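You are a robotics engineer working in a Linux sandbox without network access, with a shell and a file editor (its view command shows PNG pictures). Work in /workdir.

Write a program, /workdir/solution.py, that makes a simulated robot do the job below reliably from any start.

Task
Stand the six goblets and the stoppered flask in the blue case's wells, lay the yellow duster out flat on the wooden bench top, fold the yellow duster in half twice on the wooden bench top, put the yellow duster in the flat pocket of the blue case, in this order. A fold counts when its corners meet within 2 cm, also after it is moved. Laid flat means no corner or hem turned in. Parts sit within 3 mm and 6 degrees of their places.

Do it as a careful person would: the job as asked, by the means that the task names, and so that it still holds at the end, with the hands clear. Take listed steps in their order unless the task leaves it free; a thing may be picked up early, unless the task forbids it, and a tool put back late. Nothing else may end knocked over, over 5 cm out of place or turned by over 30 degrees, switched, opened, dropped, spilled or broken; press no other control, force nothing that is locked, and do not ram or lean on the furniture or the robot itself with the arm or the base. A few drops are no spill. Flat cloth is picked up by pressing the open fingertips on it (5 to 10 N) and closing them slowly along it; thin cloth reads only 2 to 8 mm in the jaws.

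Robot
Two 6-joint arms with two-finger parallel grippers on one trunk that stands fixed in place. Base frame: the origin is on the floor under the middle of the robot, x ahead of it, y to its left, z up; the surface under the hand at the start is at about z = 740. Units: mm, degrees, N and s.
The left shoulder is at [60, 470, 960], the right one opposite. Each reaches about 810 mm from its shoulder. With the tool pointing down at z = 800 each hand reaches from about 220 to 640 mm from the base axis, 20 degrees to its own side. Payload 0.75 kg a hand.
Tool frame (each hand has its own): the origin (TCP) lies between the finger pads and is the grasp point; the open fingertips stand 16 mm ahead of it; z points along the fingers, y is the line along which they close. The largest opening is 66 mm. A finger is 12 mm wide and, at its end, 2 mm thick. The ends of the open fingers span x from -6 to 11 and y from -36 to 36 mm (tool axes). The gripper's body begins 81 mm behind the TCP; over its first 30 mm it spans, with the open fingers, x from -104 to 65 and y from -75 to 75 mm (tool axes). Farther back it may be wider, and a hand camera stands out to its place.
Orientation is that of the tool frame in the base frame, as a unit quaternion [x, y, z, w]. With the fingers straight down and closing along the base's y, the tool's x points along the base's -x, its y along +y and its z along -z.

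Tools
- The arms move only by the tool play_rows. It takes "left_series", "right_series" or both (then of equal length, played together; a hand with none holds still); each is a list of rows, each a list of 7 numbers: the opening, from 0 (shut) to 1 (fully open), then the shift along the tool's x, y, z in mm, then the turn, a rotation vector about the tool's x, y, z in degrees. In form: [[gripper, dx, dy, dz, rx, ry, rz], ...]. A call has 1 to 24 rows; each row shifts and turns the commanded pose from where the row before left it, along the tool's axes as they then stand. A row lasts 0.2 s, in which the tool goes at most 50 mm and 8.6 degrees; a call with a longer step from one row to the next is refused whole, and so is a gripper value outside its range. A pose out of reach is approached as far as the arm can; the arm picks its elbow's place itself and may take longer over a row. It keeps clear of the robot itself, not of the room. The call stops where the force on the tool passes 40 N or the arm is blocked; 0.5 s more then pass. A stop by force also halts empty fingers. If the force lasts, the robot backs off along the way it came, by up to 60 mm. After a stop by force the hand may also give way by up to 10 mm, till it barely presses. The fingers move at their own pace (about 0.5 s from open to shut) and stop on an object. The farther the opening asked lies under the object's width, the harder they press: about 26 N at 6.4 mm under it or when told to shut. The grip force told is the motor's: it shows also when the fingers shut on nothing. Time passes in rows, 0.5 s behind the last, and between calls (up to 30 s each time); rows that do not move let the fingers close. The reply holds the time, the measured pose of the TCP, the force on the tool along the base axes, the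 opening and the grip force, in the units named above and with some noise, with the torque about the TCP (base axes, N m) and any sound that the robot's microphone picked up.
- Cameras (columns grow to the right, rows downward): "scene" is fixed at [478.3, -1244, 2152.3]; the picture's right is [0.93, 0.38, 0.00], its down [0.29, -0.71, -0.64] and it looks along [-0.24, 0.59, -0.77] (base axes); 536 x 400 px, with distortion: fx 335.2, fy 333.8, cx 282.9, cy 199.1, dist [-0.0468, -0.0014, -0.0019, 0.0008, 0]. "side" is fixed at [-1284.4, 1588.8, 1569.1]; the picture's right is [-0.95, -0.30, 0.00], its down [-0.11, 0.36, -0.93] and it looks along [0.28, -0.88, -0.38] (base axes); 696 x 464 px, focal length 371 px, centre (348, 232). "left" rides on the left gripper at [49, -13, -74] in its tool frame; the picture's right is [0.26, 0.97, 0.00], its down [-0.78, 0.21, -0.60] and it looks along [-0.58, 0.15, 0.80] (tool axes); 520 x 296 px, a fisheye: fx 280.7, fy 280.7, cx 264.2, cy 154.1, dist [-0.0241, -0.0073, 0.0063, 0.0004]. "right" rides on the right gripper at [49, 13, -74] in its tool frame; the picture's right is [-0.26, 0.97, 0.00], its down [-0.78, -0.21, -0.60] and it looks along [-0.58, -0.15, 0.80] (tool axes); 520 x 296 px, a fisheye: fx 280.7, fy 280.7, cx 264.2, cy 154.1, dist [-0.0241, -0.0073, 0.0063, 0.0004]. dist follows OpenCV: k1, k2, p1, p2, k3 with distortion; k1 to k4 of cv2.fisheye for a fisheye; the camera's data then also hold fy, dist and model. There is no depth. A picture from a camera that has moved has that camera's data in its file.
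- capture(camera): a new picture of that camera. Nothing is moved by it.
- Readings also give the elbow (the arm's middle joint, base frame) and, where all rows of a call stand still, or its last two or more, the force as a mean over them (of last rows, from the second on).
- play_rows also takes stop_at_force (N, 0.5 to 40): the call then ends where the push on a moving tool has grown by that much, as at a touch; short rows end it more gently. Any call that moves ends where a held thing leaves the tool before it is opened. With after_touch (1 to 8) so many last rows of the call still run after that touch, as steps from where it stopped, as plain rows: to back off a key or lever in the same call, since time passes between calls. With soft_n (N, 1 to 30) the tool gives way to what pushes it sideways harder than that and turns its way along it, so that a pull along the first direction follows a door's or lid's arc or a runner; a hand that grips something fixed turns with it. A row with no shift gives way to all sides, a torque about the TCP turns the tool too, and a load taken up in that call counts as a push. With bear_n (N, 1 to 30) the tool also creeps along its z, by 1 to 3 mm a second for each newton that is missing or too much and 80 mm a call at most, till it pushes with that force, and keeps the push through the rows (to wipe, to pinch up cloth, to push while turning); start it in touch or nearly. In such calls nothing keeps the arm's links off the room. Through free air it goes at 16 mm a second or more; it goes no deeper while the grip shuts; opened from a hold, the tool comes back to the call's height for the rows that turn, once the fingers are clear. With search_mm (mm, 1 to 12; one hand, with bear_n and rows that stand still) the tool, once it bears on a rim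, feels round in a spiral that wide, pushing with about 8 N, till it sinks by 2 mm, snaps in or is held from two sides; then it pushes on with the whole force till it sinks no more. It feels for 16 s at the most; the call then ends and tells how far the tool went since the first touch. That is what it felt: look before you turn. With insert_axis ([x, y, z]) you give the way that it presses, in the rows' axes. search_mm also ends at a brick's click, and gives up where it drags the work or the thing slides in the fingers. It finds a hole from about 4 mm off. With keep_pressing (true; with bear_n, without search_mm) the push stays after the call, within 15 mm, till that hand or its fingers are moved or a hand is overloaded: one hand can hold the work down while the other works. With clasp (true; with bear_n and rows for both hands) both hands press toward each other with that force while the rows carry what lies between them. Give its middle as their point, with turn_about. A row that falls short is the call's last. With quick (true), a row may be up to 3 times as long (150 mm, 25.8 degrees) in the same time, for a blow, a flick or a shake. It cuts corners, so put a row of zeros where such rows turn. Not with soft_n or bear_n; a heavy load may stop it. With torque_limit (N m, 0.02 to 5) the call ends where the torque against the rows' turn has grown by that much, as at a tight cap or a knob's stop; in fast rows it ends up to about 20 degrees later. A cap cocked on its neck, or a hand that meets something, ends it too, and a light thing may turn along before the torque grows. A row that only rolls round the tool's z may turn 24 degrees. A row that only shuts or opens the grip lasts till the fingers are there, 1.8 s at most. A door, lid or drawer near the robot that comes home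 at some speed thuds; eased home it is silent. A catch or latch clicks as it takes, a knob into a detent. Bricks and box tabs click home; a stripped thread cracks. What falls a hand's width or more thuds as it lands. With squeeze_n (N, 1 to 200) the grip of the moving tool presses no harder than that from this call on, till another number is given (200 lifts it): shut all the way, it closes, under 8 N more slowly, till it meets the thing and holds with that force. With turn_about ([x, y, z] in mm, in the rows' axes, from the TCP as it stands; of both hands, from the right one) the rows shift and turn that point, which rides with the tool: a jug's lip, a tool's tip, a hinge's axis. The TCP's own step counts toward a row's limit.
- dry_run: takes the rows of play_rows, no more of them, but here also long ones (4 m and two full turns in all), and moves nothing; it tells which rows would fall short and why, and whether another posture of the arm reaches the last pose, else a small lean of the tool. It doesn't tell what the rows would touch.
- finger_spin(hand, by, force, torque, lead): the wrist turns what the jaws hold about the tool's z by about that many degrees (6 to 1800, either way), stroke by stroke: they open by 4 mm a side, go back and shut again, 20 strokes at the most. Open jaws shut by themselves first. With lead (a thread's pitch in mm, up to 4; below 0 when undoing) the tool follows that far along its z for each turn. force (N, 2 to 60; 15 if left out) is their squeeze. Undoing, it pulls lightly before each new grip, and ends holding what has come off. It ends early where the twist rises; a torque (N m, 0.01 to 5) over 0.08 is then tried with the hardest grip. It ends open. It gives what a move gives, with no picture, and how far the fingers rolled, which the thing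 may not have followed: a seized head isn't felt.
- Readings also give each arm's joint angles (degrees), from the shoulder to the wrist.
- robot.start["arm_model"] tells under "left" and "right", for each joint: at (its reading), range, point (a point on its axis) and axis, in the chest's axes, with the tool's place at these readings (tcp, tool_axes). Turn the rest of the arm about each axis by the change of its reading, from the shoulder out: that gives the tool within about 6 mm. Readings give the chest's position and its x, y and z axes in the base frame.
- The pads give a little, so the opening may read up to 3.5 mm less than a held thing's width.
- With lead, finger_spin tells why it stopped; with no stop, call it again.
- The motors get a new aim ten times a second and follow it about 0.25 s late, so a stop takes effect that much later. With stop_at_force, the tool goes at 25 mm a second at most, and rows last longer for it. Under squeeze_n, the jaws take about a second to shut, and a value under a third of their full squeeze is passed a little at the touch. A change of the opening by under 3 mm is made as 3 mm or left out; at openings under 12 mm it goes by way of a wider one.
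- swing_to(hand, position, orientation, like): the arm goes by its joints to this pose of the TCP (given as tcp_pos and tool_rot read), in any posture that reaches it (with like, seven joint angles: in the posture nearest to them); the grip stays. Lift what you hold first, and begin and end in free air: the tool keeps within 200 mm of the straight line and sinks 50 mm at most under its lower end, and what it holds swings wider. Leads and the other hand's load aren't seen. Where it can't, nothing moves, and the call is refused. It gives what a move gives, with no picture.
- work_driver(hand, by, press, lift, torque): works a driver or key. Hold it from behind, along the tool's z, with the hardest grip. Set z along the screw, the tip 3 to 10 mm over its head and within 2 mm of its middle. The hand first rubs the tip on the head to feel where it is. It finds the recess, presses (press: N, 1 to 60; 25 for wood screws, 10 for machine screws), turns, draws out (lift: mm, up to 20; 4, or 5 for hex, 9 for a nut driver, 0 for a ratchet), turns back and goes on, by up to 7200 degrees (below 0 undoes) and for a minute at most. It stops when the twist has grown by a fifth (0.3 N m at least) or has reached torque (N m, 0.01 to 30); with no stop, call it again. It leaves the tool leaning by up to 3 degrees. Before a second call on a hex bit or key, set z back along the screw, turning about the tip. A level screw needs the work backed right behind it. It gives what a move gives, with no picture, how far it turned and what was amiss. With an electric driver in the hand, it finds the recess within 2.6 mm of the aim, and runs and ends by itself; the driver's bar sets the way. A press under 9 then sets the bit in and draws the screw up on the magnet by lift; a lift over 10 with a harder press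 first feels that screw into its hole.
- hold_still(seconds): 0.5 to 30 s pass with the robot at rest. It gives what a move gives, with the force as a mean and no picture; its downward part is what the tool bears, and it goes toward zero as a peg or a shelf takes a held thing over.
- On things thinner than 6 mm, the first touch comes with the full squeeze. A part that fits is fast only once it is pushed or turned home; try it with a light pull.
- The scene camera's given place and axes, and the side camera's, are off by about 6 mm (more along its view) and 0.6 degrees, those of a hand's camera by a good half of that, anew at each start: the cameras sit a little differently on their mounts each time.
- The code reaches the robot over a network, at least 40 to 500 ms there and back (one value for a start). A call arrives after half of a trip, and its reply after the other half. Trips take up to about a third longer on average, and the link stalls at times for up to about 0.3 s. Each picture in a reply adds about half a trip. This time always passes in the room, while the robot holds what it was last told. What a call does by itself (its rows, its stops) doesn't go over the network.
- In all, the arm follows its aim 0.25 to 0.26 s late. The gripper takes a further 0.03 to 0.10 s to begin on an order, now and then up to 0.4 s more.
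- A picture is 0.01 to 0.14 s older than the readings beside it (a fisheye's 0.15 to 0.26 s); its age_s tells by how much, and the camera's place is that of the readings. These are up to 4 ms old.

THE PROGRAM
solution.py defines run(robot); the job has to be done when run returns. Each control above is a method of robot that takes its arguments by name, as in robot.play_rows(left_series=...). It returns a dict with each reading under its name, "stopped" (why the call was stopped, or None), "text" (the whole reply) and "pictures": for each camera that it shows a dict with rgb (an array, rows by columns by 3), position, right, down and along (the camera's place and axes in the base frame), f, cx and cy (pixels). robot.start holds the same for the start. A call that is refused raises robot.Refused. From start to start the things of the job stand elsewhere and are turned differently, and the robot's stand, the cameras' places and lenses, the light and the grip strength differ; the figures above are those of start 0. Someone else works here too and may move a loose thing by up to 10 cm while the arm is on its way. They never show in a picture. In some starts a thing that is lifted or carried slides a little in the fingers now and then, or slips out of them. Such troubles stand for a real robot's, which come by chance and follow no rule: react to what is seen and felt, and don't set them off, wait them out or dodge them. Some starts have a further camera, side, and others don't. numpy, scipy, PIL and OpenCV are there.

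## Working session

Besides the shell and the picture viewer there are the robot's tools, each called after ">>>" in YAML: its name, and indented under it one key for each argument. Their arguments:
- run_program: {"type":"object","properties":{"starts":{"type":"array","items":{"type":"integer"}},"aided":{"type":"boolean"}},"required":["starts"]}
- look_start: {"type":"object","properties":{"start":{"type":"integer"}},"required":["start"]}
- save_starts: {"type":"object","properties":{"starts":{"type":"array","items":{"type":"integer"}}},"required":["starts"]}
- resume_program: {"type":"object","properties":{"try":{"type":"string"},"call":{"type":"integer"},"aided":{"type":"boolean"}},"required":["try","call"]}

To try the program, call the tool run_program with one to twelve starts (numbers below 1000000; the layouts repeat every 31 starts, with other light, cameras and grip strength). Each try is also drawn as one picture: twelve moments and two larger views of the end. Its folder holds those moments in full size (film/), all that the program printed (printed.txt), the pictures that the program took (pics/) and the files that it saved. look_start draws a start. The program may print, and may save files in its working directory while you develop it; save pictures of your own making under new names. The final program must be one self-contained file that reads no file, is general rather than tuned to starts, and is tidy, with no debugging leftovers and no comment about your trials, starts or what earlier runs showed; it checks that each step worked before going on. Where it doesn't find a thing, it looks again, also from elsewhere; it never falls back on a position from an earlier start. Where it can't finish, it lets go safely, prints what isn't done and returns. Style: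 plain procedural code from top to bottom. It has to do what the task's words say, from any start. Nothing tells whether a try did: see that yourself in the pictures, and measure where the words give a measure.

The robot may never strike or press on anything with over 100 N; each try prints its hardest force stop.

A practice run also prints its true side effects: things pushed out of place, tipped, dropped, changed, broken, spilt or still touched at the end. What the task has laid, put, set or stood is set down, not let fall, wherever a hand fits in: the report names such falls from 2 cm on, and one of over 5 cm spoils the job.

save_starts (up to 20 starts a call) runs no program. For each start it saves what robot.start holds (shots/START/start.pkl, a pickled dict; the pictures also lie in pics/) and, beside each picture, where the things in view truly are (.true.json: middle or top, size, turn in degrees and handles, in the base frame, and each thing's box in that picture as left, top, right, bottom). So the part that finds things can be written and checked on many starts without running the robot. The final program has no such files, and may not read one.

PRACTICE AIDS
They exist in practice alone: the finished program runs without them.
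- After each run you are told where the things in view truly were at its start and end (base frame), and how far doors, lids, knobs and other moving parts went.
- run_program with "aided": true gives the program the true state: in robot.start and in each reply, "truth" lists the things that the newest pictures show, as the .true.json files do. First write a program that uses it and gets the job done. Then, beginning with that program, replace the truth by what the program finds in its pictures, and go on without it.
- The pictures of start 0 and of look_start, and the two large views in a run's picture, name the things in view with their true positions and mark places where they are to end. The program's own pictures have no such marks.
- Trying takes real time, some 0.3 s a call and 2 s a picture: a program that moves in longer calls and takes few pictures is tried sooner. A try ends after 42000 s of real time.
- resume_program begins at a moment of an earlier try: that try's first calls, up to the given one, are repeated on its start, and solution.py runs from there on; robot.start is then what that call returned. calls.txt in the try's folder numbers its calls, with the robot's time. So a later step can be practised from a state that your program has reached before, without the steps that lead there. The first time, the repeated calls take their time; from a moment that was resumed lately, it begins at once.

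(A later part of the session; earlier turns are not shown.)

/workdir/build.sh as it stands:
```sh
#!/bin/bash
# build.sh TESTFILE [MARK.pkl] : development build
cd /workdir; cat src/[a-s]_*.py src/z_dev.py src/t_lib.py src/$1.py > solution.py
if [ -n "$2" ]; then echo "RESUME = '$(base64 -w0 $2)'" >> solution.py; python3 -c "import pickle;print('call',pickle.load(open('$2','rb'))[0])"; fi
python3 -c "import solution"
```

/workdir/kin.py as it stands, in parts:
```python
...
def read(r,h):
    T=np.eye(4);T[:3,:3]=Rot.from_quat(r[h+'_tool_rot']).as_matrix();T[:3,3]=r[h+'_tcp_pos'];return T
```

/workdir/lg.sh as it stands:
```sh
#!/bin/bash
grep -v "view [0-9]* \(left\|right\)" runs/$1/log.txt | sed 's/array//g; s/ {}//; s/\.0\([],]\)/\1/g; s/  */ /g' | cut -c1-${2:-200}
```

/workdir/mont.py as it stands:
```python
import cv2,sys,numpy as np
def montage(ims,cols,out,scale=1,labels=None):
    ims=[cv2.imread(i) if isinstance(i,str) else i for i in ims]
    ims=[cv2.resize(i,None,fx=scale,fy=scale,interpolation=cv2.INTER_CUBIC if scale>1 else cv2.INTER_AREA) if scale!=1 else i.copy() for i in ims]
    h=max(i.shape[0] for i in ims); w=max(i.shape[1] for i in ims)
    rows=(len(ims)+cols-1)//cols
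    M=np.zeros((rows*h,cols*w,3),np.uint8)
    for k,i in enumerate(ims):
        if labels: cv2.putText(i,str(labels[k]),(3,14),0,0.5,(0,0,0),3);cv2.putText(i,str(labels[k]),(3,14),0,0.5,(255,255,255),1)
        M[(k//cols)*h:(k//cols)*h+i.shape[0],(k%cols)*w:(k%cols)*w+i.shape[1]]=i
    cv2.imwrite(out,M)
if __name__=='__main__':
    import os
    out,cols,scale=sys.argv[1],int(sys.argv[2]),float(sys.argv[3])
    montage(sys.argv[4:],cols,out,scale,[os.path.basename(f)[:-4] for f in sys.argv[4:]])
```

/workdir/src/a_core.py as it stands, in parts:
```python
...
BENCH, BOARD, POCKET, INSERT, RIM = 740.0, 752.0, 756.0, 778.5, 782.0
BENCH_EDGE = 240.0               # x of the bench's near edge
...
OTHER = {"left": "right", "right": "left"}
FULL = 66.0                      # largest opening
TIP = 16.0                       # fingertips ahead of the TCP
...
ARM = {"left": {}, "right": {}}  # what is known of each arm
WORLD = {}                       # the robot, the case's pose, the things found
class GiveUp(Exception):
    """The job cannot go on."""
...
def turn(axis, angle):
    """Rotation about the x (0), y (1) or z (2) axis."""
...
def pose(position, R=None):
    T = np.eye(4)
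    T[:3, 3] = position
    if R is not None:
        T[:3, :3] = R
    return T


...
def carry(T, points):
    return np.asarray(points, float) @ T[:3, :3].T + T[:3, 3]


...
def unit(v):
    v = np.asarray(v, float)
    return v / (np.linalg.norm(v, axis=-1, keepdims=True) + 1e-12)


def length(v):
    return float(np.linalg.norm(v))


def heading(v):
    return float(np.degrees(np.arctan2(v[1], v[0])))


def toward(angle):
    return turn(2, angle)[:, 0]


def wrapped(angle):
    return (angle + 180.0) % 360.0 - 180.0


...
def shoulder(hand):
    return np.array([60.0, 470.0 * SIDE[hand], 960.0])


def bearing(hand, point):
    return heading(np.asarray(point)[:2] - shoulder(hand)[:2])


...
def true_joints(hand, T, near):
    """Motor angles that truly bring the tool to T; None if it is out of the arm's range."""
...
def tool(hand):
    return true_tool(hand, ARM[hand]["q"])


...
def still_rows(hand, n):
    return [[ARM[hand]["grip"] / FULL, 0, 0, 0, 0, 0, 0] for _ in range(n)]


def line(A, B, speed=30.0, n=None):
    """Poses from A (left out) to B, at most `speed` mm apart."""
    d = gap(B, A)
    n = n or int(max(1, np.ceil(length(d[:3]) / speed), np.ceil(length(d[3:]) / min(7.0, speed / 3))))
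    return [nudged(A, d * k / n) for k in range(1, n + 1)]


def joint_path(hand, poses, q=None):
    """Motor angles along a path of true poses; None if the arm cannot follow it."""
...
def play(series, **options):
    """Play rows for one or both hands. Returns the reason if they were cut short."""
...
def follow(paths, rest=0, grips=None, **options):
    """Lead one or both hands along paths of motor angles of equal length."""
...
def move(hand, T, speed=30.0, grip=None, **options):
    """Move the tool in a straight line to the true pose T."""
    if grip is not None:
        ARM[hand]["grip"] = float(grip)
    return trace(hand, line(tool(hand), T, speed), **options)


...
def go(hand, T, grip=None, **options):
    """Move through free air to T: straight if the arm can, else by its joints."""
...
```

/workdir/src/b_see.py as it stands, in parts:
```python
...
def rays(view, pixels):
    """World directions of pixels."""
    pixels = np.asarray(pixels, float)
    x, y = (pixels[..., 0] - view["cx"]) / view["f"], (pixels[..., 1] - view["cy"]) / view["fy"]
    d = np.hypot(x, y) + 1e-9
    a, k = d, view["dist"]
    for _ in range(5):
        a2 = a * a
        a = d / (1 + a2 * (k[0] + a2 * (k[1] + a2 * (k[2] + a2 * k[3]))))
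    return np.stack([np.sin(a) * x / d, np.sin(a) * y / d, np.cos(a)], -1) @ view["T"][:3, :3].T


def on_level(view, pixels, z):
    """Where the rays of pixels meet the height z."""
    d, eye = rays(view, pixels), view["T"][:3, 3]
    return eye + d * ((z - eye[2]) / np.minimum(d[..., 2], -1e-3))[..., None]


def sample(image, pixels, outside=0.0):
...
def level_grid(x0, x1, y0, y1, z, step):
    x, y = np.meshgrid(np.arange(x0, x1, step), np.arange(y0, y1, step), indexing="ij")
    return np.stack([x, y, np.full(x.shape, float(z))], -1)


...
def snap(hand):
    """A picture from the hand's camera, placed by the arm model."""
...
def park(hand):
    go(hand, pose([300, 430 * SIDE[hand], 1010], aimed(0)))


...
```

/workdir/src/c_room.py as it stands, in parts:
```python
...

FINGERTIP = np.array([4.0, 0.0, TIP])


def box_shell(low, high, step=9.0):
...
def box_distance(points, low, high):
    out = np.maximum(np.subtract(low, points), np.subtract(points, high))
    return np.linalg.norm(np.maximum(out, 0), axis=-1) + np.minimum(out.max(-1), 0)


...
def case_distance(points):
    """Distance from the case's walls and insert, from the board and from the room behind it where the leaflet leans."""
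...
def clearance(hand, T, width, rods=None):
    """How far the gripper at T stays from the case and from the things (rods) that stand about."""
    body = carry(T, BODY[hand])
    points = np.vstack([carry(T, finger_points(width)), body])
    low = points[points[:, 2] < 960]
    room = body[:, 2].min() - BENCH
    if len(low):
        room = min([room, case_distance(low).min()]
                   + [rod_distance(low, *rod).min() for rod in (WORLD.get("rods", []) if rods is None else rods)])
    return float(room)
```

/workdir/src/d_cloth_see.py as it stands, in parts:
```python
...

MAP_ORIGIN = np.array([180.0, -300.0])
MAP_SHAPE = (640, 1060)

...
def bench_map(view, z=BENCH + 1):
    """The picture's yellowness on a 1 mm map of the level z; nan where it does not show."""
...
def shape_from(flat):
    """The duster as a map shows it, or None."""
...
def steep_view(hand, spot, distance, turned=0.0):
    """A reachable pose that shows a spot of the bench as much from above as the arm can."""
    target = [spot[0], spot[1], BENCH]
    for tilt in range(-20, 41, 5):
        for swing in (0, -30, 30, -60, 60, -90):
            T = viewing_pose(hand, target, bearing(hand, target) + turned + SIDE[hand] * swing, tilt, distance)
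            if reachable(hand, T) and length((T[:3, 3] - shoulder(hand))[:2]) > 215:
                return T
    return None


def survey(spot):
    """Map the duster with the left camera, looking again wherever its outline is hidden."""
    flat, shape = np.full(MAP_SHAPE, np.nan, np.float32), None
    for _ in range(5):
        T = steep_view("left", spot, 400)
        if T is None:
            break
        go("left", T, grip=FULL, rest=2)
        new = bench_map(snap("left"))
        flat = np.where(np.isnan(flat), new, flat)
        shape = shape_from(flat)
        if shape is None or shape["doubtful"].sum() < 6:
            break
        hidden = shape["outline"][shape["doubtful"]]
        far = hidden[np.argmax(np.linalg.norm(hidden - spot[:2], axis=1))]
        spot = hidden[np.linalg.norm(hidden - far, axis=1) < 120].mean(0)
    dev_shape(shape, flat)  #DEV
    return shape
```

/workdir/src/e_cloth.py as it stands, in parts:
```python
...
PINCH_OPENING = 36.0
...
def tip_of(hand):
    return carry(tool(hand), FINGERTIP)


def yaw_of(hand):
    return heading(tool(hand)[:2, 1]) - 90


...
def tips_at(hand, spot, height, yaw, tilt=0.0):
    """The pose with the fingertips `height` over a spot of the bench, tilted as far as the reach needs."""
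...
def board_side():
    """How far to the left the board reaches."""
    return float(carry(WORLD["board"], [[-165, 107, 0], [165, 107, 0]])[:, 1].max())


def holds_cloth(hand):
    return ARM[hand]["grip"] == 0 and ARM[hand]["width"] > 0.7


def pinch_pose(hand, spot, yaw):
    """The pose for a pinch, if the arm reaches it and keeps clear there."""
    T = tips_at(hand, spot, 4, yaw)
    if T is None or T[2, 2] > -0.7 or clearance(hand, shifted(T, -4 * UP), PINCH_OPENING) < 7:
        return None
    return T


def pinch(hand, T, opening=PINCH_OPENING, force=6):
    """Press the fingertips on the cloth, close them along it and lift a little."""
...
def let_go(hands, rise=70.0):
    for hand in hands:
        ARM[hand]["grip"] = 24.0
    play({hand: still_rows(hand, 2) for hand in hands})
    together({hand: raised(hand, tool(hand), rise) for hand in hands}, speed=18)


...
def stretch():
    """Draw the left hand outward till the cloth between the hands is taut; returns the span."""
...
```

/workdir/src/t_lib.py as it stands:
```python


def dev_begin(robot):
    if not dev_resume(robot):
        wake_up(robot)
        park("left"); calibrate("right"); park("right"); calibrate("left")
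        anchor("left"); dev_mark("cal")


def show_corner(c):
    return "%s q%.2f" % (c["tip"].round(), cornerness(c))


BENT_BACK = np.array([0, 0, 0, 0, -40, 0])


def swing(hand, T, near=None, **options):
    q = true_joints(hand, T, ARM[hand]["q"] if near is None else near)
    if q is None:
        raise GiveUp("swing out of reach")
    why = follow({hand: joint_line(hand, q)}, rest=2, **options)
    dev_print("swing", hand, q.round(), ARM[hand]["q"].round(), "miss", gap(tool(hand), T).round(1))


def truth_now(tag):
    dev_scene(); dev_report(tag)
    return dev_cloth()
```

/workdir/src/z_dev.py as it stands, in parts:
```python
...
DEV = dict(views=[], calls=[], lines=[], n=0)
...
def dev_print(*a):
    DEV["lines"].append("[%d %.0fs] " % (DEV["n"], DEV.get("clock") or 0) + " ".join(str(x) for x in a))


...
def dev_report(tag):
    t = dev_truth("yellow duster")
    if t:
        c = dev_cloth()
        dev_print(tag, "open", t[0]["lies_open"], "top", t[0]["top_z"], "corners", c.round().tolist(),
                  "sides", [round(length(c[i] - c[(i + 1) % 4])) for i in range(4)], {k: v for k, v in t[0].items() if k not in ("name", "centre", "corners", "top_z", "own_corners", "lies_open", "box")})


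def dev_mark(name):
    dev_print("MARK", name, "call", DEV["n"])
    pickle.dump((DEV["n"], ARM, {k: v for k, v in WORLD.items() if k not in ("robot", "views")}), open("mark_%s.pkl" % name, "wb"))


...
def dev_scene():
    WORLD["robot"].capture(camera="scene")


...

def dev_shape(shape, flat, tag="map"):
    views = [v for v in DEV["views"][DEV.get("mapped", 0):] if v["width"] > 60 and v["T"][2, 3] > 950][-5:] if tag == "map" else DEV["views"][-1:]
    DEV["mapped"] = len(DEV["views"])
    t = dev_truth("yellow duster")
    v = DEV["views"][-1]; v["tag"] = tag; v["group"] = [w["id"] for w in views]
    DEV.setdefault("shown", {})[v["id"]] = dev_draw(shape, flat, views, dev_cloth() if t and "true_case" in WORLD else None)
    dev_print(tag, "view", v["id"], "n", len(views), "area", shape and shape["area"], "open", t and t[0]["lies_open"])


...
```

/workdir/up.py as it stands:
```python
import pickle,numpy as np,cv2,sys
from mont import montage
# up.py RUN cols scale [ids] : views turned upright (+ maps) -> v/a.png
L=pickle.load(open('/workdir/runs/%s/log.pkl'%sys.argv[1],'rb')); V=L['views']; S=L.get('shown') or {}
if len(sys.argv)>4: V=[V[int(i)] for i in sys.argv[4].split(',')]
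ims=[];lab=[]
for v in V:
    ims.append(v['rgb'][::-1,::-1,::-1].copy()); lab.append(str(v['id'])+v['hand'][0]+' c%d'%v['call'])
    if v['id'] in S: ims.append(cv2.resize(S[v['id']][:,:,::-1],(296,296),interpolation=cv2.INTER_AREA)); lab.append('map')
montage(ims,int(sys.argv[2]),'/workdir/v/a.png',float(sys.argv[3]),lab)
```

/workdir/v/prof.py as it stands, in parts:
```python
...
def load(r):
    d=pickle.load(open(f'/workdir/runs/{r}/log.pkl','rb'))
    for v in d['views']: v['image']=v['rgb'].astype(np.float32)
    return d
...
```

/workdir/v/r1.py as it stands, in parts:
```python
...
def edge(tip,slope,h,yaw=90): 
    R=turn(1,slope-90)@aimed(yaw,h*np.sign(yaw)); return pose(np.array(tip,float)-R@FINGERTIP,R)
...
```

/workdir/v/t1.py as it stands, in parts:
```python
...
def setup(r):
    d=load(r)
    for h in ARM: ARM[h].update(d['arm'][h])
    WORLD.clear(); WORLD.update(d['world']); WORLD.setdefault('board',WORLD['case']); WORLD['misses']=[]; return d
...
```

```bash
cd /workdir
python3 - <<'E'
import re
s=open('src/d_cloth_see.py').read()
s=s.replace("MAP_ORIGIN = np.array([180.0, -300.0])\nMAP_SHAPE = (640, 1060)","MAP_ORIGIN = np.array([130.0, -260.0])\nMAP_SHAPE = (690, 1060)")
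s=s.replace('''def survey(spot):
    """Map the duster with the left camera, looking again wherever its outline is hidden."""''','''def glance(hand, spot, distance=270.0):
    """The duster as one picture of a spot shows it."""
    T = steep_view(hand, spot, distance)
    if T is None:
        return None
    go(hand, T, grip=FULL, rest=2)
    flat = bench_map(snap(hand))
    shape = shape_from(flat)
    dev_shape(shape, flat, "glance", spot)  #DEV
    return shape


def survey(spot):
    """Map the duster with the left camera, looking again wherever its outline is hidden."""''')
open('src/d_cloth_see.py','w').write(s)
s=open('src/z_dev.py').read()
s=s.replace('def dev_shape(shape, flat, tag="map"):','def dev_shape(shape, flat, tag="map", centre=None):').replace('if t and "true_case" in WORLD else None)','if t and "true_case" in WORLD else None, centre)')
open('src/z_dev.py','w').write(s)
s=open('src/c_room.py').read()
s=s.replace('''        room = min([room, case_distance(low).min()]''','''        room = min([room, case_distance(low).min(), box_distance(low, *PLATE).min()]''')
s=s.replace('''FINGERTIP = np.array([4.0, 0.0, TIP])
''','''FINGERTIP = np.array([4.0, 0.0, TIP])
PLATE = (-250, -610, 770), (178, 610, 845)       # what the arms stand on, with the room that they keep from it
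''')
open('src/c_room.py','w').write(s)
E
cat > src/f_flat.py <<'E'


# ---------------------------------------------------------------- laying the duster out

GAP_X = 208.0                    # between the robot's plate and the bench, where cloth can hang down


def held_at(hand, spot, height, yaw):
    """The pose for holding cloth over a spot: at `height`, or as much higher as the case needs."""
    ahead = bearing(hand, spot)
    if hand == "right":
        slack = np.interp(length(np.asarray(spot) - shoulder(hand)[:2]), (660, 750), (28, 3))
        yaw = np.clip(yaw, ahead - slack, ahead + slack)
    for more in range(0, 150, 5):
        T = tips_at(hand, spot, height + more, yaw)
        if T is not None and clearance(hand, T, 0) > 9:
            return T
    return None


def lead(tracks, speed=20.0, **options):
    """Lead the hands through their lists of poses in one smooth move."""
    paths, poses = {hand: [] for hand in tracks}, {hand: tool(hand) for hand in tracks}
    for goals in zip(*tracks.values()):
        goals = dict(zip(tracks, goals))
        if any(T is None for T in goals.values()):
            raise GiveUp("the duster is out of reach")
        n = max(len(line(poses[hand], T, speed)) for hand, T in goals.items())
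        for hand, T in goals.items():
            q = paths[hand][-1] if paths[hand] else ARM[hand]["q"]
            paths[hand] += (joint_path(hand, line(poses[hand], T, n=n), q)
                            or list(np.linspace(q, true_joints(hand, T, q), n + 1)[1:]))
        poses = goals
    return follow(paths, **options)


def pinch_spot(shape, corner, yaw):
    """The place nearest to a corner where both fingertips stand on the cloth, or None."""
    depth = cv2.distanceTransform(shape["patch"].astype(np.uint8), cv2.DIST_L2, 5)
    spots = level_grid(-45, 46, -45, 46, 0, 1.0)[..., :2].reshape(-1, 2) + corner["tip"]
    pads = [turn(2, yaw)[:2, :2] @ (x, y * (PINCH_OPENING / 2 + 1)) for x in (-4, 4) for y in (-1, 0, 1)]
    margin = np.min([sample(depth, (spots + pad - MAP_ORIGIN)[:, ::-1]) for pad in pads], axis=0)
    cost = np.linalg.norm(spots - corner["tip"], axis=1) + 4 * np.maximum(6 - margin, 0)
    return spots[cost.argmin()] if margin[cost.argmin()] > 2 else None


def corner_pinch(hand, shape, corner, turned):
    """A pinch at a corner with its pleat along one of the hems; after it the wrist can turn by `turned`."""
    ahead, plans = bearing(hand, corner["tip"]), []
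    for side in corner["sides"]:
        for flip in (0, 180):
            for off in (0, -8, 8, -16, 16):
                yaw = ahead + wrapped(heading(side) + flip + off - ahead)
                bend = max(abs(yaw - ahead), abs(yaw + turned - bearing(hand, (380, 330))) * (hand == "left"))
                if bend < 140:
                    plans.append((abs(off) + 0.1 * bend, yaw))
    for _, yaw in sorted(plans):
        spot = pinch_spot(shape, corner, yaw)
        T = None if spot is None else pinch_pose(hand, spot, yaw)
        if T is not None:
            return T
    return None


def draw_tail(holder, goal, ways):
    """Draw the cloth up over the bench's edge till the other hand sees its last corner lying near `goal`."""
    spot, yaw = np.array([BENCH_EDGE, goal[1]]), yaw_of(holder)
    for _ in range(7):
        shape = glance(OTHER[holder], spot)
        if shape is None:
            break
        held = tip_of(holder)
        points = shape["outline"][~shape["doubtful"]]
        tail = points[np.argmin(points[:, 0] - 0.3 * np.linalg.norm(points - held[:2], axis=1))]
        dev_print("tail", tail.round(), "held", held.round()); dev_report("")  #DEV
        if tail[0] > goal[0] - 12:
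            corner = min(shape["corners"], key=lambda c: length(c["tip"] - tail), default=None)
            return shape, corner if corner is not None and length(corner["tip"] - tail) < 15 else None
        way = toward(np.clip(heading(goal - tail), *ways))[:2]
        spot = tail + way * (goal[0] - tail[0]) / way[0]
        T = held_at(holder, spot + way * length(held[:2] - tail), held[2] - BENCH, yaw)
        if T is None:
            break
        lead({holder: [T]}, speed=14, rest=1)
    return None, None


def first_corner(yaw):
    """With the duster hanging from the left hand: pinch its lowest corner with the right hand."""
    y = board_side() + 45
    lead({"left": [held_at("left", (GAP_X, y), height, yaw) for height in (380, 150)]
          + [held_at("left", (GAP_X + ahead, y + 0.35 * ahead), height, yaw)
             for ahead, height in ((70, 140), (140, 100), (190, 60))]}, speed=25)
    shape, corner = draw_tail("left", np.array([272.0, y + 15]), (5, 45))
    T = corner and corner_pinch("right", shape, corner, 0)
    if T is None:
        return None
    if not pinch("right", T):
        return let_go(["right"])
    return yaw_of("right") + wrapped(45 - heading(corner["inward"]))


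def second_corner(right_yaw):
    """Hang the duster between the two hands, and move the left hand to its lowest corner."""
    y, yaw = board_side() + 50, yaw_of("left")
    span = length(tip_of("left") - tip_of("right")) - 20
    yaw += wrapped(90 - heading(tip_of("left") - tip_of("right")))
    stations = [(300, 300, 300, 300), (GAP_X, 300, GAP_X, 300), (GAP_X, 130, GAP_X, 130),
                (300, 125, 305, 115), (390, 90, 430, 50)]
    lead({"right": [held_at("right", (x, y), height, right_yaw) for x, height, _, _ in stations],
          "left": [held_at("left", (x, y + span), height, yaw) for _, _, x, height in stations]}, speed=25)
    dev_scene(); dev_report("draped"); dev_mark("draped2")  #DEV
    let_go(["left"], rise=110)
    shape, corner = draw_tail("right", np.array([275.0, y + 150]), (-50, -30))
    if corner is None:
        return None
    hem = max(corner["sides"], key=lambda side: side @ (tip_of("right")[:2] - corner["tip"]))
    turned = wrapped(-45 - heading(corner["inward"]))
    T = corner_pinch("left", shape, corner, turned)
    if T is None:
        return None
    if not pinch("left", T):
        return let_go(["left"])
    return yaw_of("left") + turned


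def held_line(x, height, span, yaws):
    y = board_side() + np.interp(x, (300, 550), (55, 42))
    return {"right": held_at("right", (x, y), height, yaws["right"]),
            "left": held_at("left", (x, y + span), height, yaws["left"])}


def sweep(stations, span, yaws, speed=20.0):
    """Lead the held hem through stations (x, height) in one smooth move."""
    lines = [held_line(x, height, span, yaws) for x, height in stations]
    return lead({hand: [poses[hand] for poses in lines] for hand in ARM}, speed)


# How far the hands are ahead of the lower hem, and how high, while hanging cloth comes to lie on the bench.
LAYING = np.array([(0, 258), (37, 226), (86, 188), (158, 122), (218, 58), (242, 30), (290, 22)])


def lay_flat(yaws):
    """Hang the duster by the two held corners and draw it down flat toward the robot."""
    span = length(tip_of("left") - tip_of("right")) - 15
    sweep([(340, 200), (340, 330)], span, yaws)
    span = stretch() - 8
    dev_scene(); dev_report("hung"); WORLD["held"] = span, yaws; dev_mark("hung")  #DEV
    start = next(x for x in range(540, 400, -4) if all(held_line(x, h, span, yaws)["right"] is not None for h in (300, 258)))
    sweep([(start, 300)], span, yaws)
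    play({hand: still_rows(hand, 4) for hand in ARM})
    sweep([(max(start - ahead, 225), height) for ahead, height in LAYING], span, yaws)
    dev_scene(); dev_report("laid")  #DEV
    let_go(list(ARM))
E
cat > src/f_fold.py <<'E'
E
cat > src/t_s1.py <<'E'

def main(robot):
    dev_begin(robot)
    park("right")
    shape = survey(np.array([480.0, 330.0]))
    spot = shape["middle"]
    T = pinch_pose("left", spot, bearing("left", spot))
    dev_print("P", pinch("left", T))
    lead({"left": [held_at("left", spot, 200, yaw_of("left"))]})
    dev_mark("P")
    ry = first_corner(yaw_of("left")); truth_now("A"); dev_print("ry", ry); dev_mark("A")
    if ry is None: return
    ly = second_corner(ry); truth_now("C"); dev_print("ly", ly); WORLD["yaws"] = dict(left=ly, right=ry); dev_mark("C")
    if ly is None: return
    lay_flat(dict(left=ly, right=ry))
    park("right"); survey(np.array([370.0, board_side() + 190])); dev_report("flat"); dev_mark("flat")
E
./build.sh t_s1 runs/025_start5/mark_cal.pkl; cat > v/r2.py <<'E'
from t1 import *
d=setup('040_start5'); WORLD['rods']=[]
for by in (-110,-210):
  WORLD['case']=WORLD['board']=pose([445,by+93,0]); bs=by+200; y=bs+50
  for x,h in ((208,300),(208,130),(225,22),(300,125),(390,90),(430,90),(500,258),(520,300),(540,300),(380,122),(320,58)):
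    out=[]
    for hand,yy,yaw in (('right',y,90),('left',y+200,0),('left',y+250,-90),('left',y+250,90)):
        T=held_at(hand,(x,yy),h,yaw)
        out.append(None if T is None else "h%d t%d"%(round(carry(T,FINGERTIP)[2]-740),round(np.degrees(np.arccos(min(1,-T[2,2]))))))
    print(by,x,h,out)
E
cd v; python3 r2.py
```

```text
call 30
-110 208 300 ['h300 t32', 'h300 t0', 'h300 t0', 'h300 t0']
-110 208 130 ['h130 t16', 'h130 t0', 'h130 t0', 'h130 t0']
-110 225 22 ['h32 t14', 'h27 t0', 'h27 t0', 'h27 t0']
-110 300 125 ['h125 t24', 'h125 t0', 'h125 t0', 'h125 t0']
-110 390 90 ['h90 t34', 'h90 t0', 'h90 t0', 'h90 t0']
-110 430 90 ['h90 t40', 'h90 t0', 'h90 t0', 'h90 t0']
-110 500 258 ['h258 t60', 'h258 t0', 'h258 t0', 'h258 t0']
-110 520 300 ['h300 t70', 'h300 t0', 'h300 t0', 'h300 t0']
-110 540 300 ['h300 t74', 'h300 t0', 'h300 t0', 'h300 t0']
-110 380 122 ['h122 t34', 'h122 t0', 'h122 t0', 'h122 t0']
-110 320 58 ['h58 t24', 'h58 t0', 'h58 t0', 'h58 t0']
-210 208 300 ['h300 t8', 'h300 t0', 'h300 t0', 'h300 t0']
-210 208 130 ['h130 t0', 'h130 t0', 'h130 t0', 'h130 t0']
-210 225 22 ['h27 t0', 'h27 t0', 'h27 t0', 'h27 t0']
-210 300 125 ['h125 t0', 'h125 t0', 'h125 t0', 'h125 t0']
-210 390 90 ['h90 t10', 'h90 t0', 'h90 t0', 'h90 t0']
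-210 430 90 ['h90 t16', 'h90 t0', 'h90 t0', 'h90 t0']
-210 500 258 ['h258 t42', 'h258 t0', 'h258 t0', 'h258 t0']
-210 520 300 ['h300 t48', 'h300 t6', 'h300 t0', 'h300 t0']
-210 540 300 ['h300 t52', 'h300 t10', 'h300 t10', None]
-210 380 122 ['h122 t10', 'h122 t0', 'h122 t0', 'h122 t0']
-210 320 58 ['h58 t0', 'h58 t0', 'h58 t0', 'h58 t0']
```

```bash
cd /workdir; sed -i 's/if reachable(hand, T) and length((T\[:3, 3\] - shoulder(hand))\[:2\]) > 215:/if reachable(hand, T) and length((T[:3, 3] - shoulder(hand))[:2]) > 215 and clearance(hand, T, FULL) > 20:/' src/d_cloth_see.py; ./build.sh t_s1 runs/025_start5/mark_cal.pkl
```

```text
call 30
```

>>> resume_program:
  try: "025_start5"
  call: 30
  aided: true

```text
start 5: the program ran to its end; ended at 77 s after 18 calls; force stops 0; side effects: duster is still touched; picture: runs/042_start5/film.png
truly, at the start (base frame, mm): small goblet middle [320.0, -175.0, 782.0], turned -90.0 degrees; small goblet middle [544.0, -304.0, 782.0], turned 91.0 degrees; small goblet middle [402.0, -183.0, 782.0], turned 148.0 degrees; small goblet middle [356.0, -273.0, 782.0], turned -117.0 degrees; small goblet middle [473.0, -201.0, 782.0], turned 78.0 degrees; small goblet middle [460.0, -260.0, 782.0], turned -90.0 degrees; engraved flask middle [555.0, -175.0, 805.0], turned -90.0 degrees; flask stopper middle [523.0, -251.0, 771.0], turned -90.0 degrees; yellow duster middle [470.0, 350.0, 756.0], its own corners [[368.0, 333.0, 741.0], [398.0, 370.0, 766.0], [571.0, 409.0, 741.0], [481.0, 261.0, 741.0]], 28% lying open; wooden bench top top [630.0, 110.0, 740.0], turned 90.0 degrees; flat pocket of the blue case top [385.0, -17.0, 756.0], turned 90.0 degrees; goblet set board middle [445.0, -110.0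, 753.0], turned -90.0 degrees; blue presentation case middle [445.0, -17.0, 767.0], turned -90.0 degrees
truly, at the end (base frame, mm): small goblet middle [320.0, -175.0, 782.0], turned -90.0 degrees; small goblet middle [544.0, -304.0, 782.0], turned 91.0 degrees; small goblet middle [402.0, -183.0, 782.0], turned 148.0 degrees; small goblet middle [356.0, -273.0, 782.0], turned -117.0 degrees; small goblet middle [473.0, -201.0, 782.0], turned 78.0 degrees; small goblet middle [460.0, -260.0, 782.0], turned -90.0 degrees; engraved flask middle [555.0, -175.0, 805.0], turned -90.0 degrees; flask stopper middle [523.0, -251.0, 771.0], turned -90.0 degrees; yellow duster middle [422.0, 189.0, 765.0], its own corners [[378.0, 104.0, 741.0], [277.0, 197.0, 741.0], [434.0, 228.0, 741.0], [472.0, 159.0, 741.0]], 30% lying open; wooden bench top top [630.0, 110.0, 740.0], turned 90.0 degrees; flat pocket of the blue case top [385.0, -17.0, 756.0], turned 90.0 degrees; blue presentation case middle [445.0, -17.0, 767.0], turned -90.0 degrees; goblet set board middle [445.0, -110.0, 753.0], turned -90.0 degrees; goblet set leaflet middle [754.0, -103.0, 873.0], turned -89.0 degrees
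```

```bash
cd /workdir; ./lg.sh 042_start5 200; python3 up.py 042_start5 4 0.7
```

```text
[33 45s] map view 0 n 1 area 21067.0 open 0.28
[36 51s] pinch left [476. 360. 744.] yaw -15 tilt 0 down [ 0.9 1.3 -0.2 -0. 0.2 -0.2] [-2.5 0.6 9.5]
[37 54s] shut [ 1.3 -0.2 -0.6 -0.3 -0.1 -0.2] width 2.3
[39 57s] P True
[40 59s] MARK P call 40
[44 72s] glance view 1 n 1 area 15837.0 open 0.3
[44 72s] tail [213. 189.] held [400. 205. 800.]
[44 72s] open 0.3 top 821.0 corners [[320, 98, 741], [215, 189, 740], [376, 221, 741], [410, 157, 741]] sides [139, 164, 72, 108]
[47 76s] glance view 2 n 1 area 14157.0 open 0.3
[47 76s] tail [272. 197.] held [458. 210. 799.]
[47 76s] open 0.3 top 821.0 corners [[375, 106, 741], [273, 199, 741], [430, 231, 741], [468, 162, 741]] sides [137, 160, 79, 109]
[48 76s] A open 0.3 top 821.0 corners [[375, 106, 741], [273, 199, 741], [430, 231, 741], [468, 162, 741]] sides [137, 160, 79, 109]
[48 76s] ry None
[48 76s] MARK A call 48
[48 76s] real time 108
```

View /workdir/v/a.png

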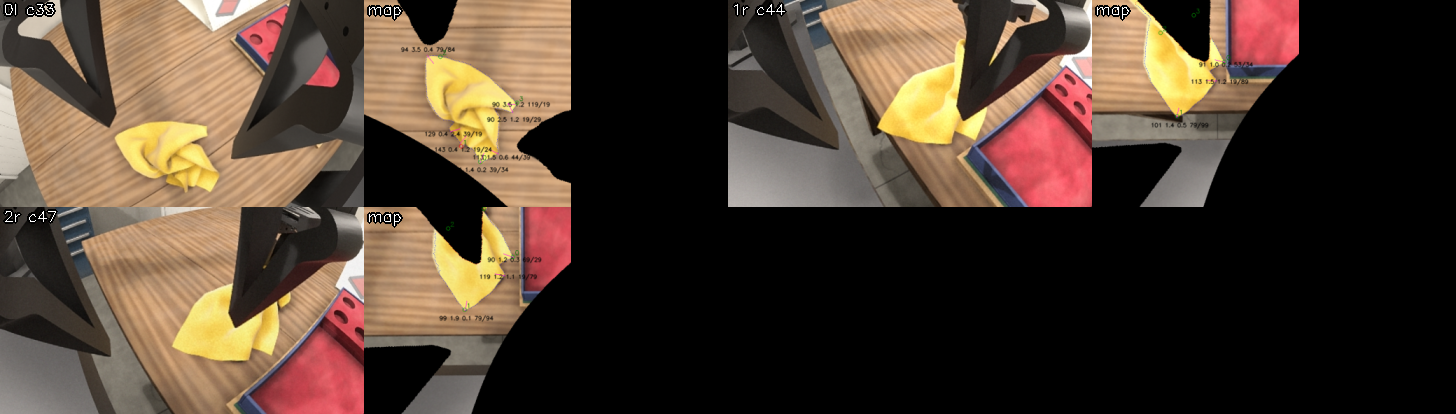

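```bash
cd /workdir; cat > v/r3.py <<'E'
from t1 import *
d=setup('042_start5'); WORLD['rods']=[]
for by in (-110,):
  WORLD['case']=WORLD['board']=pose([445,by+93,0]); bs=by+200
  for y in range(bs+20,280,20):
    row=[]
    for x in range(255,440,25):
        ok=[yaw for yaw in range(0,150,6) if pinch_pose('right',(x,y),yaw) is not None]
        if ok:
            T=pinch_pose('right',(x,y),ok[len(ok)//2]); row.append("%3d-%3d t%2d"%(ok[0],ok[-1],round(np.degrees(np.arccos(min(1,-T[2,2]))))))
        else: row.append(" "*11)
    print(y,"|".join(row))
E
cd v; time python3 r3.py
```

```text
110 126-132 t22|120-120 t20|           |           |           |           |           |           
130 120-120 t24| 78-114 t20| 84- 96 t22|           |           |           |           |           
150 108-108 t28| 72- 96 t24| 60- 84 t26| 90- 90 t34|           |           |           |           
170            | 78- 90 t32| 48- 72 t34| 54- 60 t38|           |           |           |           
190            | 78- 90 t40| 60- 78 t42|           |           |           |           |           
210            |           |           |           |           |           |           |           
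230            |           |           |           |           |           |           |           
250            |           |           |           |           |           |           |           
270            |           |           |           |           |           |           |           
real	0m4.774s
user	0m4.929s
sys	0m0.044s
```

```bash
cd /workdir
python3 - <<'E'
s=open('src/f_flat.py').read()
a=s.index('def draw_tail'); b=s.index('def second_corner')
s=s[:a]+'''def tail_of(shape, holder):
    """The place of the cloth that trails farthest behind the hand that holds it, and its corner if it is one."""
    points = shape["outline"][~shape["doubtful"]]
    tail = points[np.argmin(points[:, 0] - 0.5 * np.linalg.norm(points - tip_of(holder)[:2], axis=1))]
    corner = min(shape["corners"], key=lambda c: length(c["tip"] - tail), default=None)
    dev_print("tail", tail.round(), "held", tip_of(holder).round(), corner and (corner["tip"].round(), round(corner["angle"]), round(heading(corner["inward"])))); dev_report("")  #DEV
    return tail, corner if corner is not None and length(corner["tip"] - tail) < 15 and tail[0] > 222 else None


def right_hand_place(yaws, xs):
    """A spot beside the board and a yaw for which the right hand can pinch, with room for error."""
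    for slack in (9, 6, 3, 0):
        for yaw in yaws:
            for x in xs:
                for y in board_side() + np.arange(55, 90, 5):
                    errors = np.vstack([np.zeros(3), slack * np.eye(3), -slack * np.eye(3)]) * (1, 1, 0.7)
                    if all(pinch_pose("right", (x + dx, y + dy), yaw + turned) is not None for dx, dy, turned in errors):
                        return np.array([x, y]), yaw
    raise GiveUp("the right hand cannot reach the bench beside the case")


def first_corner(yaw):
    """With the duster hanging from the left hand: pinch its lowest corner with the right hand."""
    goal, pleat = right_hand_place((80, 74), (300, 290, 310))
    dev_print("goal", goal, pleat)  #DEV
    y = board_side() - 5
    lead({"left": [held_at("left", (GAP_X, y), height, yaw) for height in (380, 150)]
          + [held_at("left", (GAP_X + ahead, y + aside), height, yaw)
             for ahead, aside, height in ((50, 45, 145), (115, 110, 110), (170, 155, 70))]}, speed=25)
    for _ in range(8):
        shape = glance("right", (BENCH_EDGE + 10, goal[1] - 15))
        if shape is None:
            return None
        tail, corner = tail_of(shape, "left")
        held, turned = tip_of("left")[:2], 0.0
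        if corner is None:
            turned = np.clip(wrapped(35 - heading(held - tail)), -20, 20)
            spot = tail + 25 * unit(held - tail)
        else:
            T = corner_pinch("right", shape, corner, 0)
            if T is not None:
                break
            right, left = corner["sides"]
            turned = np.clip(wrapped(pleat - heading(left)), -40, 40)
            spot = corner["at"] + 11 * left + 25 * right
        new = goal + turn(2, turned)[:2, :2] @ (held - spot)
        lead({"left": [held_at("left", new, 60, yaw_of("left") + turned)]}, speed=12, rest=1)
    else:
        return None
    if not pinch("right", T):
        return let_go(["right"])
    return yaw_of("right") + wrapped(45 - heading(corner["inward"]))


'''+s[b:]
a=s.index('    shape, corner = draw_tail("right"'); b=s.index('    turned = wrapped(-45')
s=s[:a]+'''    for _ in range(5):
        shape = glance("left", (BENCH_EDGE + 10, y + 150))
        if shape is None:
            return None
        tail, corner = tail_of(shape, "right")
        if tail[0] > 258:
            break
        held = tip_of("right")
        lead({"right": [held_at("right", held[:2] + min(275 - tail[0], 50) * toward(-30)[:2], held[2] - BENCH, right_yaw)]}, speed=14, rest=1)
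    if corner is None:
        return None
'''+s[b:]
open('src/f_flat.py','w').write(s)
s=open('src/t_s1.py').read()
s=s.replace('''    park("right")
    shape = survey(np.array([480.0, 330.0]))
    spot = shape["middle"]
    T = pinch_pose("left", spot, bearing("left", spot))
    dev_print("P", pinch("left", T))
    lead({"left": [held_at("left", spot, 200, yaw_of("left"))]})
    dev_mark("P")
''','''    if not holds_cloth("left"):
        park("right")
        shape = survey(np.array([480.0, 330.0]))
        spot = shape["middle"]
        T = pinch_pose("left", spot, bearing("left", spot))
        dev_print("P", pinch("left", T))
        lead({"left": [held_at("left", spot, 200, yaw_of("left"))]})
        dev_mark("P")
''')
open('src/t_s1.py','w').write(s)
E
./build.sh t_s1 runs/042_start5/mark_P.pkl
```

```text
call 40
```

>>> resume_program:
  try: "042_start5"
  call: 40
  aided: true

```text
start 5: the program ran to its end; ended at 98 s after 27 calls; force stops 0; side effects: duster is still touched; picture: runs/043_start5/film.png
truly, at the start (base frame, mm): small goblet middle [320.0, -175.0, 782.0], turned -90.0 degrees; small goblet middle [544.0, -304.0, 782.0], turned 91.0 degrees; small goblet middle [402.0, -183.0, 782.0], turned 148.0 degrees; small goblet middle [356.0, -273.0, 782.0], turned -117.0 degrees; small goblet middle [473.0, -201.0, 782.0], turned 78.0 degrees; small goblet middle [460.0, -260.0, 782.0], turned -90.0 degrees; engraved flask middle [555.0, -175.0, 805.0], turned -90.0 degrees; flask stopper middle [523.0, -251.0, 771.0], turned -90.0 degrees; yellow duster middle [470.0, 350.0, 756.0], its own corners [[368.0, 333.0, 741.0], [398.0, 370.0, 766.0], [571.0, 409.0, 741.0], [481.0, 261.0, 741.0]], 28% lying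 open; wooden bench top top [630.0, 110.0, 740.0], turned 90.0 degrees; flat pocket of the blue case top [385.0, -17.0, 756.0], turned 90.0 degrees; goblet set board middle [445.0, -110.0, 753.0], turned -90.0 degrees; blue presentation case middle [445.0, -17.0, 767.0], turned -90.0 degrees
truly, at the end (base frame, mm): small goblet middle [320.0, -175.0, 782.0], turned -90.0 degrees; small goblet middle [544.0, -304.0, 782.0], turned 91.0 degrees; small goblet middle [402.0, -183.0, 782.0], turned 148.0 degrees; small goblet middle [356.0, -273.0, 782.0], turned -117.0 degrees; small goblet middle [473.0, -201.0, 782.0], turned 78.0 degrees; small goblet middle [460.0, -260.0, 782.0], turned -90.0 degrees; engraved flask middle [555.0, -175.0, 805.0], turned -90.0 degrees; flask stopper middle [523.0, -251.0, 771.0], turned -90.0 degrees; yellow duster middle [395.0, 233.0, 763.0], its own corners [[410.0, 142.0, 741.0], [267.0, 169.0, 741.0], [369.0, 267.0, 741.0], [484.0, 281.0, 741.0]], 29% lying open; wooden bench top top [630.0, 110.0, 740.0], turned 90.0 degrees; flat pocket of the blue case top [385.0, -17.0, 756.0], turned 90.0 degrees; blue presentation case middle [445.0, -17.0, 767.0], turned -90.0 degrees; goblet set board middle [445.0, -110.0, 753.0], turned -90.0 degrees
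```

```bash
cd /workdir; cat > maps.py <<'E'
import pickle,numpy as np,cv2,sys
from mont import montage
# maps.py RUN[,RUN] cols scale [ids] : only the maps -> v/a.png
ims=[];lab=[]
for r in sys.argv[1].split(','):
    L=pickle.load(open('/workdir/runs/%s/log.pkl'%r,'rb')); S=L.get('shown') or {}
    ids=sorted(S) if len(sys.argv)<5 else [sorted(S)[int(i)] for i in sys.argv[4].split(',')]
    for i in ids: ims.append(S[i][:,:,::-1].copy()); lab.append('%s %d'%(r[9:],i))
montage(ims,int(sys.argv[2]),'/workdir/v/a.png',float(sys.argv[3]),lab)
E
./lg.sh 043_start5 200 | grep -v glance; python3 maps.py 043_start5 4 0.8
```

```text
[40 59s] goal [300. 148.6] 80
[44 72s] tail [214. 186.] held [381. 243. 812.] None
[44 72s] open 0.28 top 832.0 corners [[338, 114, 741], [216, 193, 726], [364, 239, 741], [413, 186, 741]] sides [146, 155, 72, 105]
[47 76s] tail [240. 201.] held [424. 234. 800.] (([240., 203.]), 98, -6)
[47 76s] open 0.3 top 820.0 corners [[360, 118, 741], [240, 202, 741], [379, 245, 741], [464, 180, 741]] sides [146, 145, 108, 121]
[50 81s] tail [261. 170.] held [404. 281. 802.] (([261., 169.]), 100, 23)
[50 81s] open 0.29 top 822.0 corners [[408, 149, 741], [261, 171, 741], [365, 269, 741], [478, 266, 741]] sides [149, 143, 113, 135]
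[53 84s] tail [262. 170.] held [406. 275. 802.] (([262., 169.]), 98, 24)
[53 84s] open 0.3 top 822.0 corners [[408, 149, 741], [262, 171, 741], [365, 270, 741], [478, 269, 741]] sides [148, 143, 113, 138]
[56 87s] tail [262. 170.] held [406. 270. 801.] (([262., 169.]), 100, 23)
[56 87s] open 0.3 top 821.0 corners [[408, 149, 741], [263, 170, 741], [365, 270, 741], [478, 271, 741]] sides [147, 143, 113, 140]
[59 90s] tail [262. 170.] held [409. 264. 801.] (([262., 170.]), 98, 23)
[59 90s] open 0.29 top 822.0 corners [[407, 148, 741], [263, 170, 741], [365, 270, 741], [480, 274, 741]] sides [146, 143, 115, 145]
[62 93s] tail [262. 169.] held [411. 260. 800.] (([262., 169.]), 100, 23)
[62 93s] open 0.3 top 821.0 corners [[407, 147, 741], [263, 170, 741], [365, 270, 741], [481, 277, 741]] sides [146, 143, 116, 149]
[65 96s] tail [262. 170.] held [414. 254. 801.] (([262., 169.]), 99, 24)
[65 96s] open 0.29 top 821.0 corners [[406, 146, 741], [263, 170, 741], [365, 270, 741], [481, 280, 741]] sides [145, 143, 116, 153]
[67 98s] A open 0.29 top 821.0 corners [[407, 144, 741], [263, 171, 741], [365, 269, 741], [480, 284, 741]] sides [146, 141, 116, 157]
[67 98s] ry None
[67 98s] MARK A call 67
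[67 98s] real time 132
```

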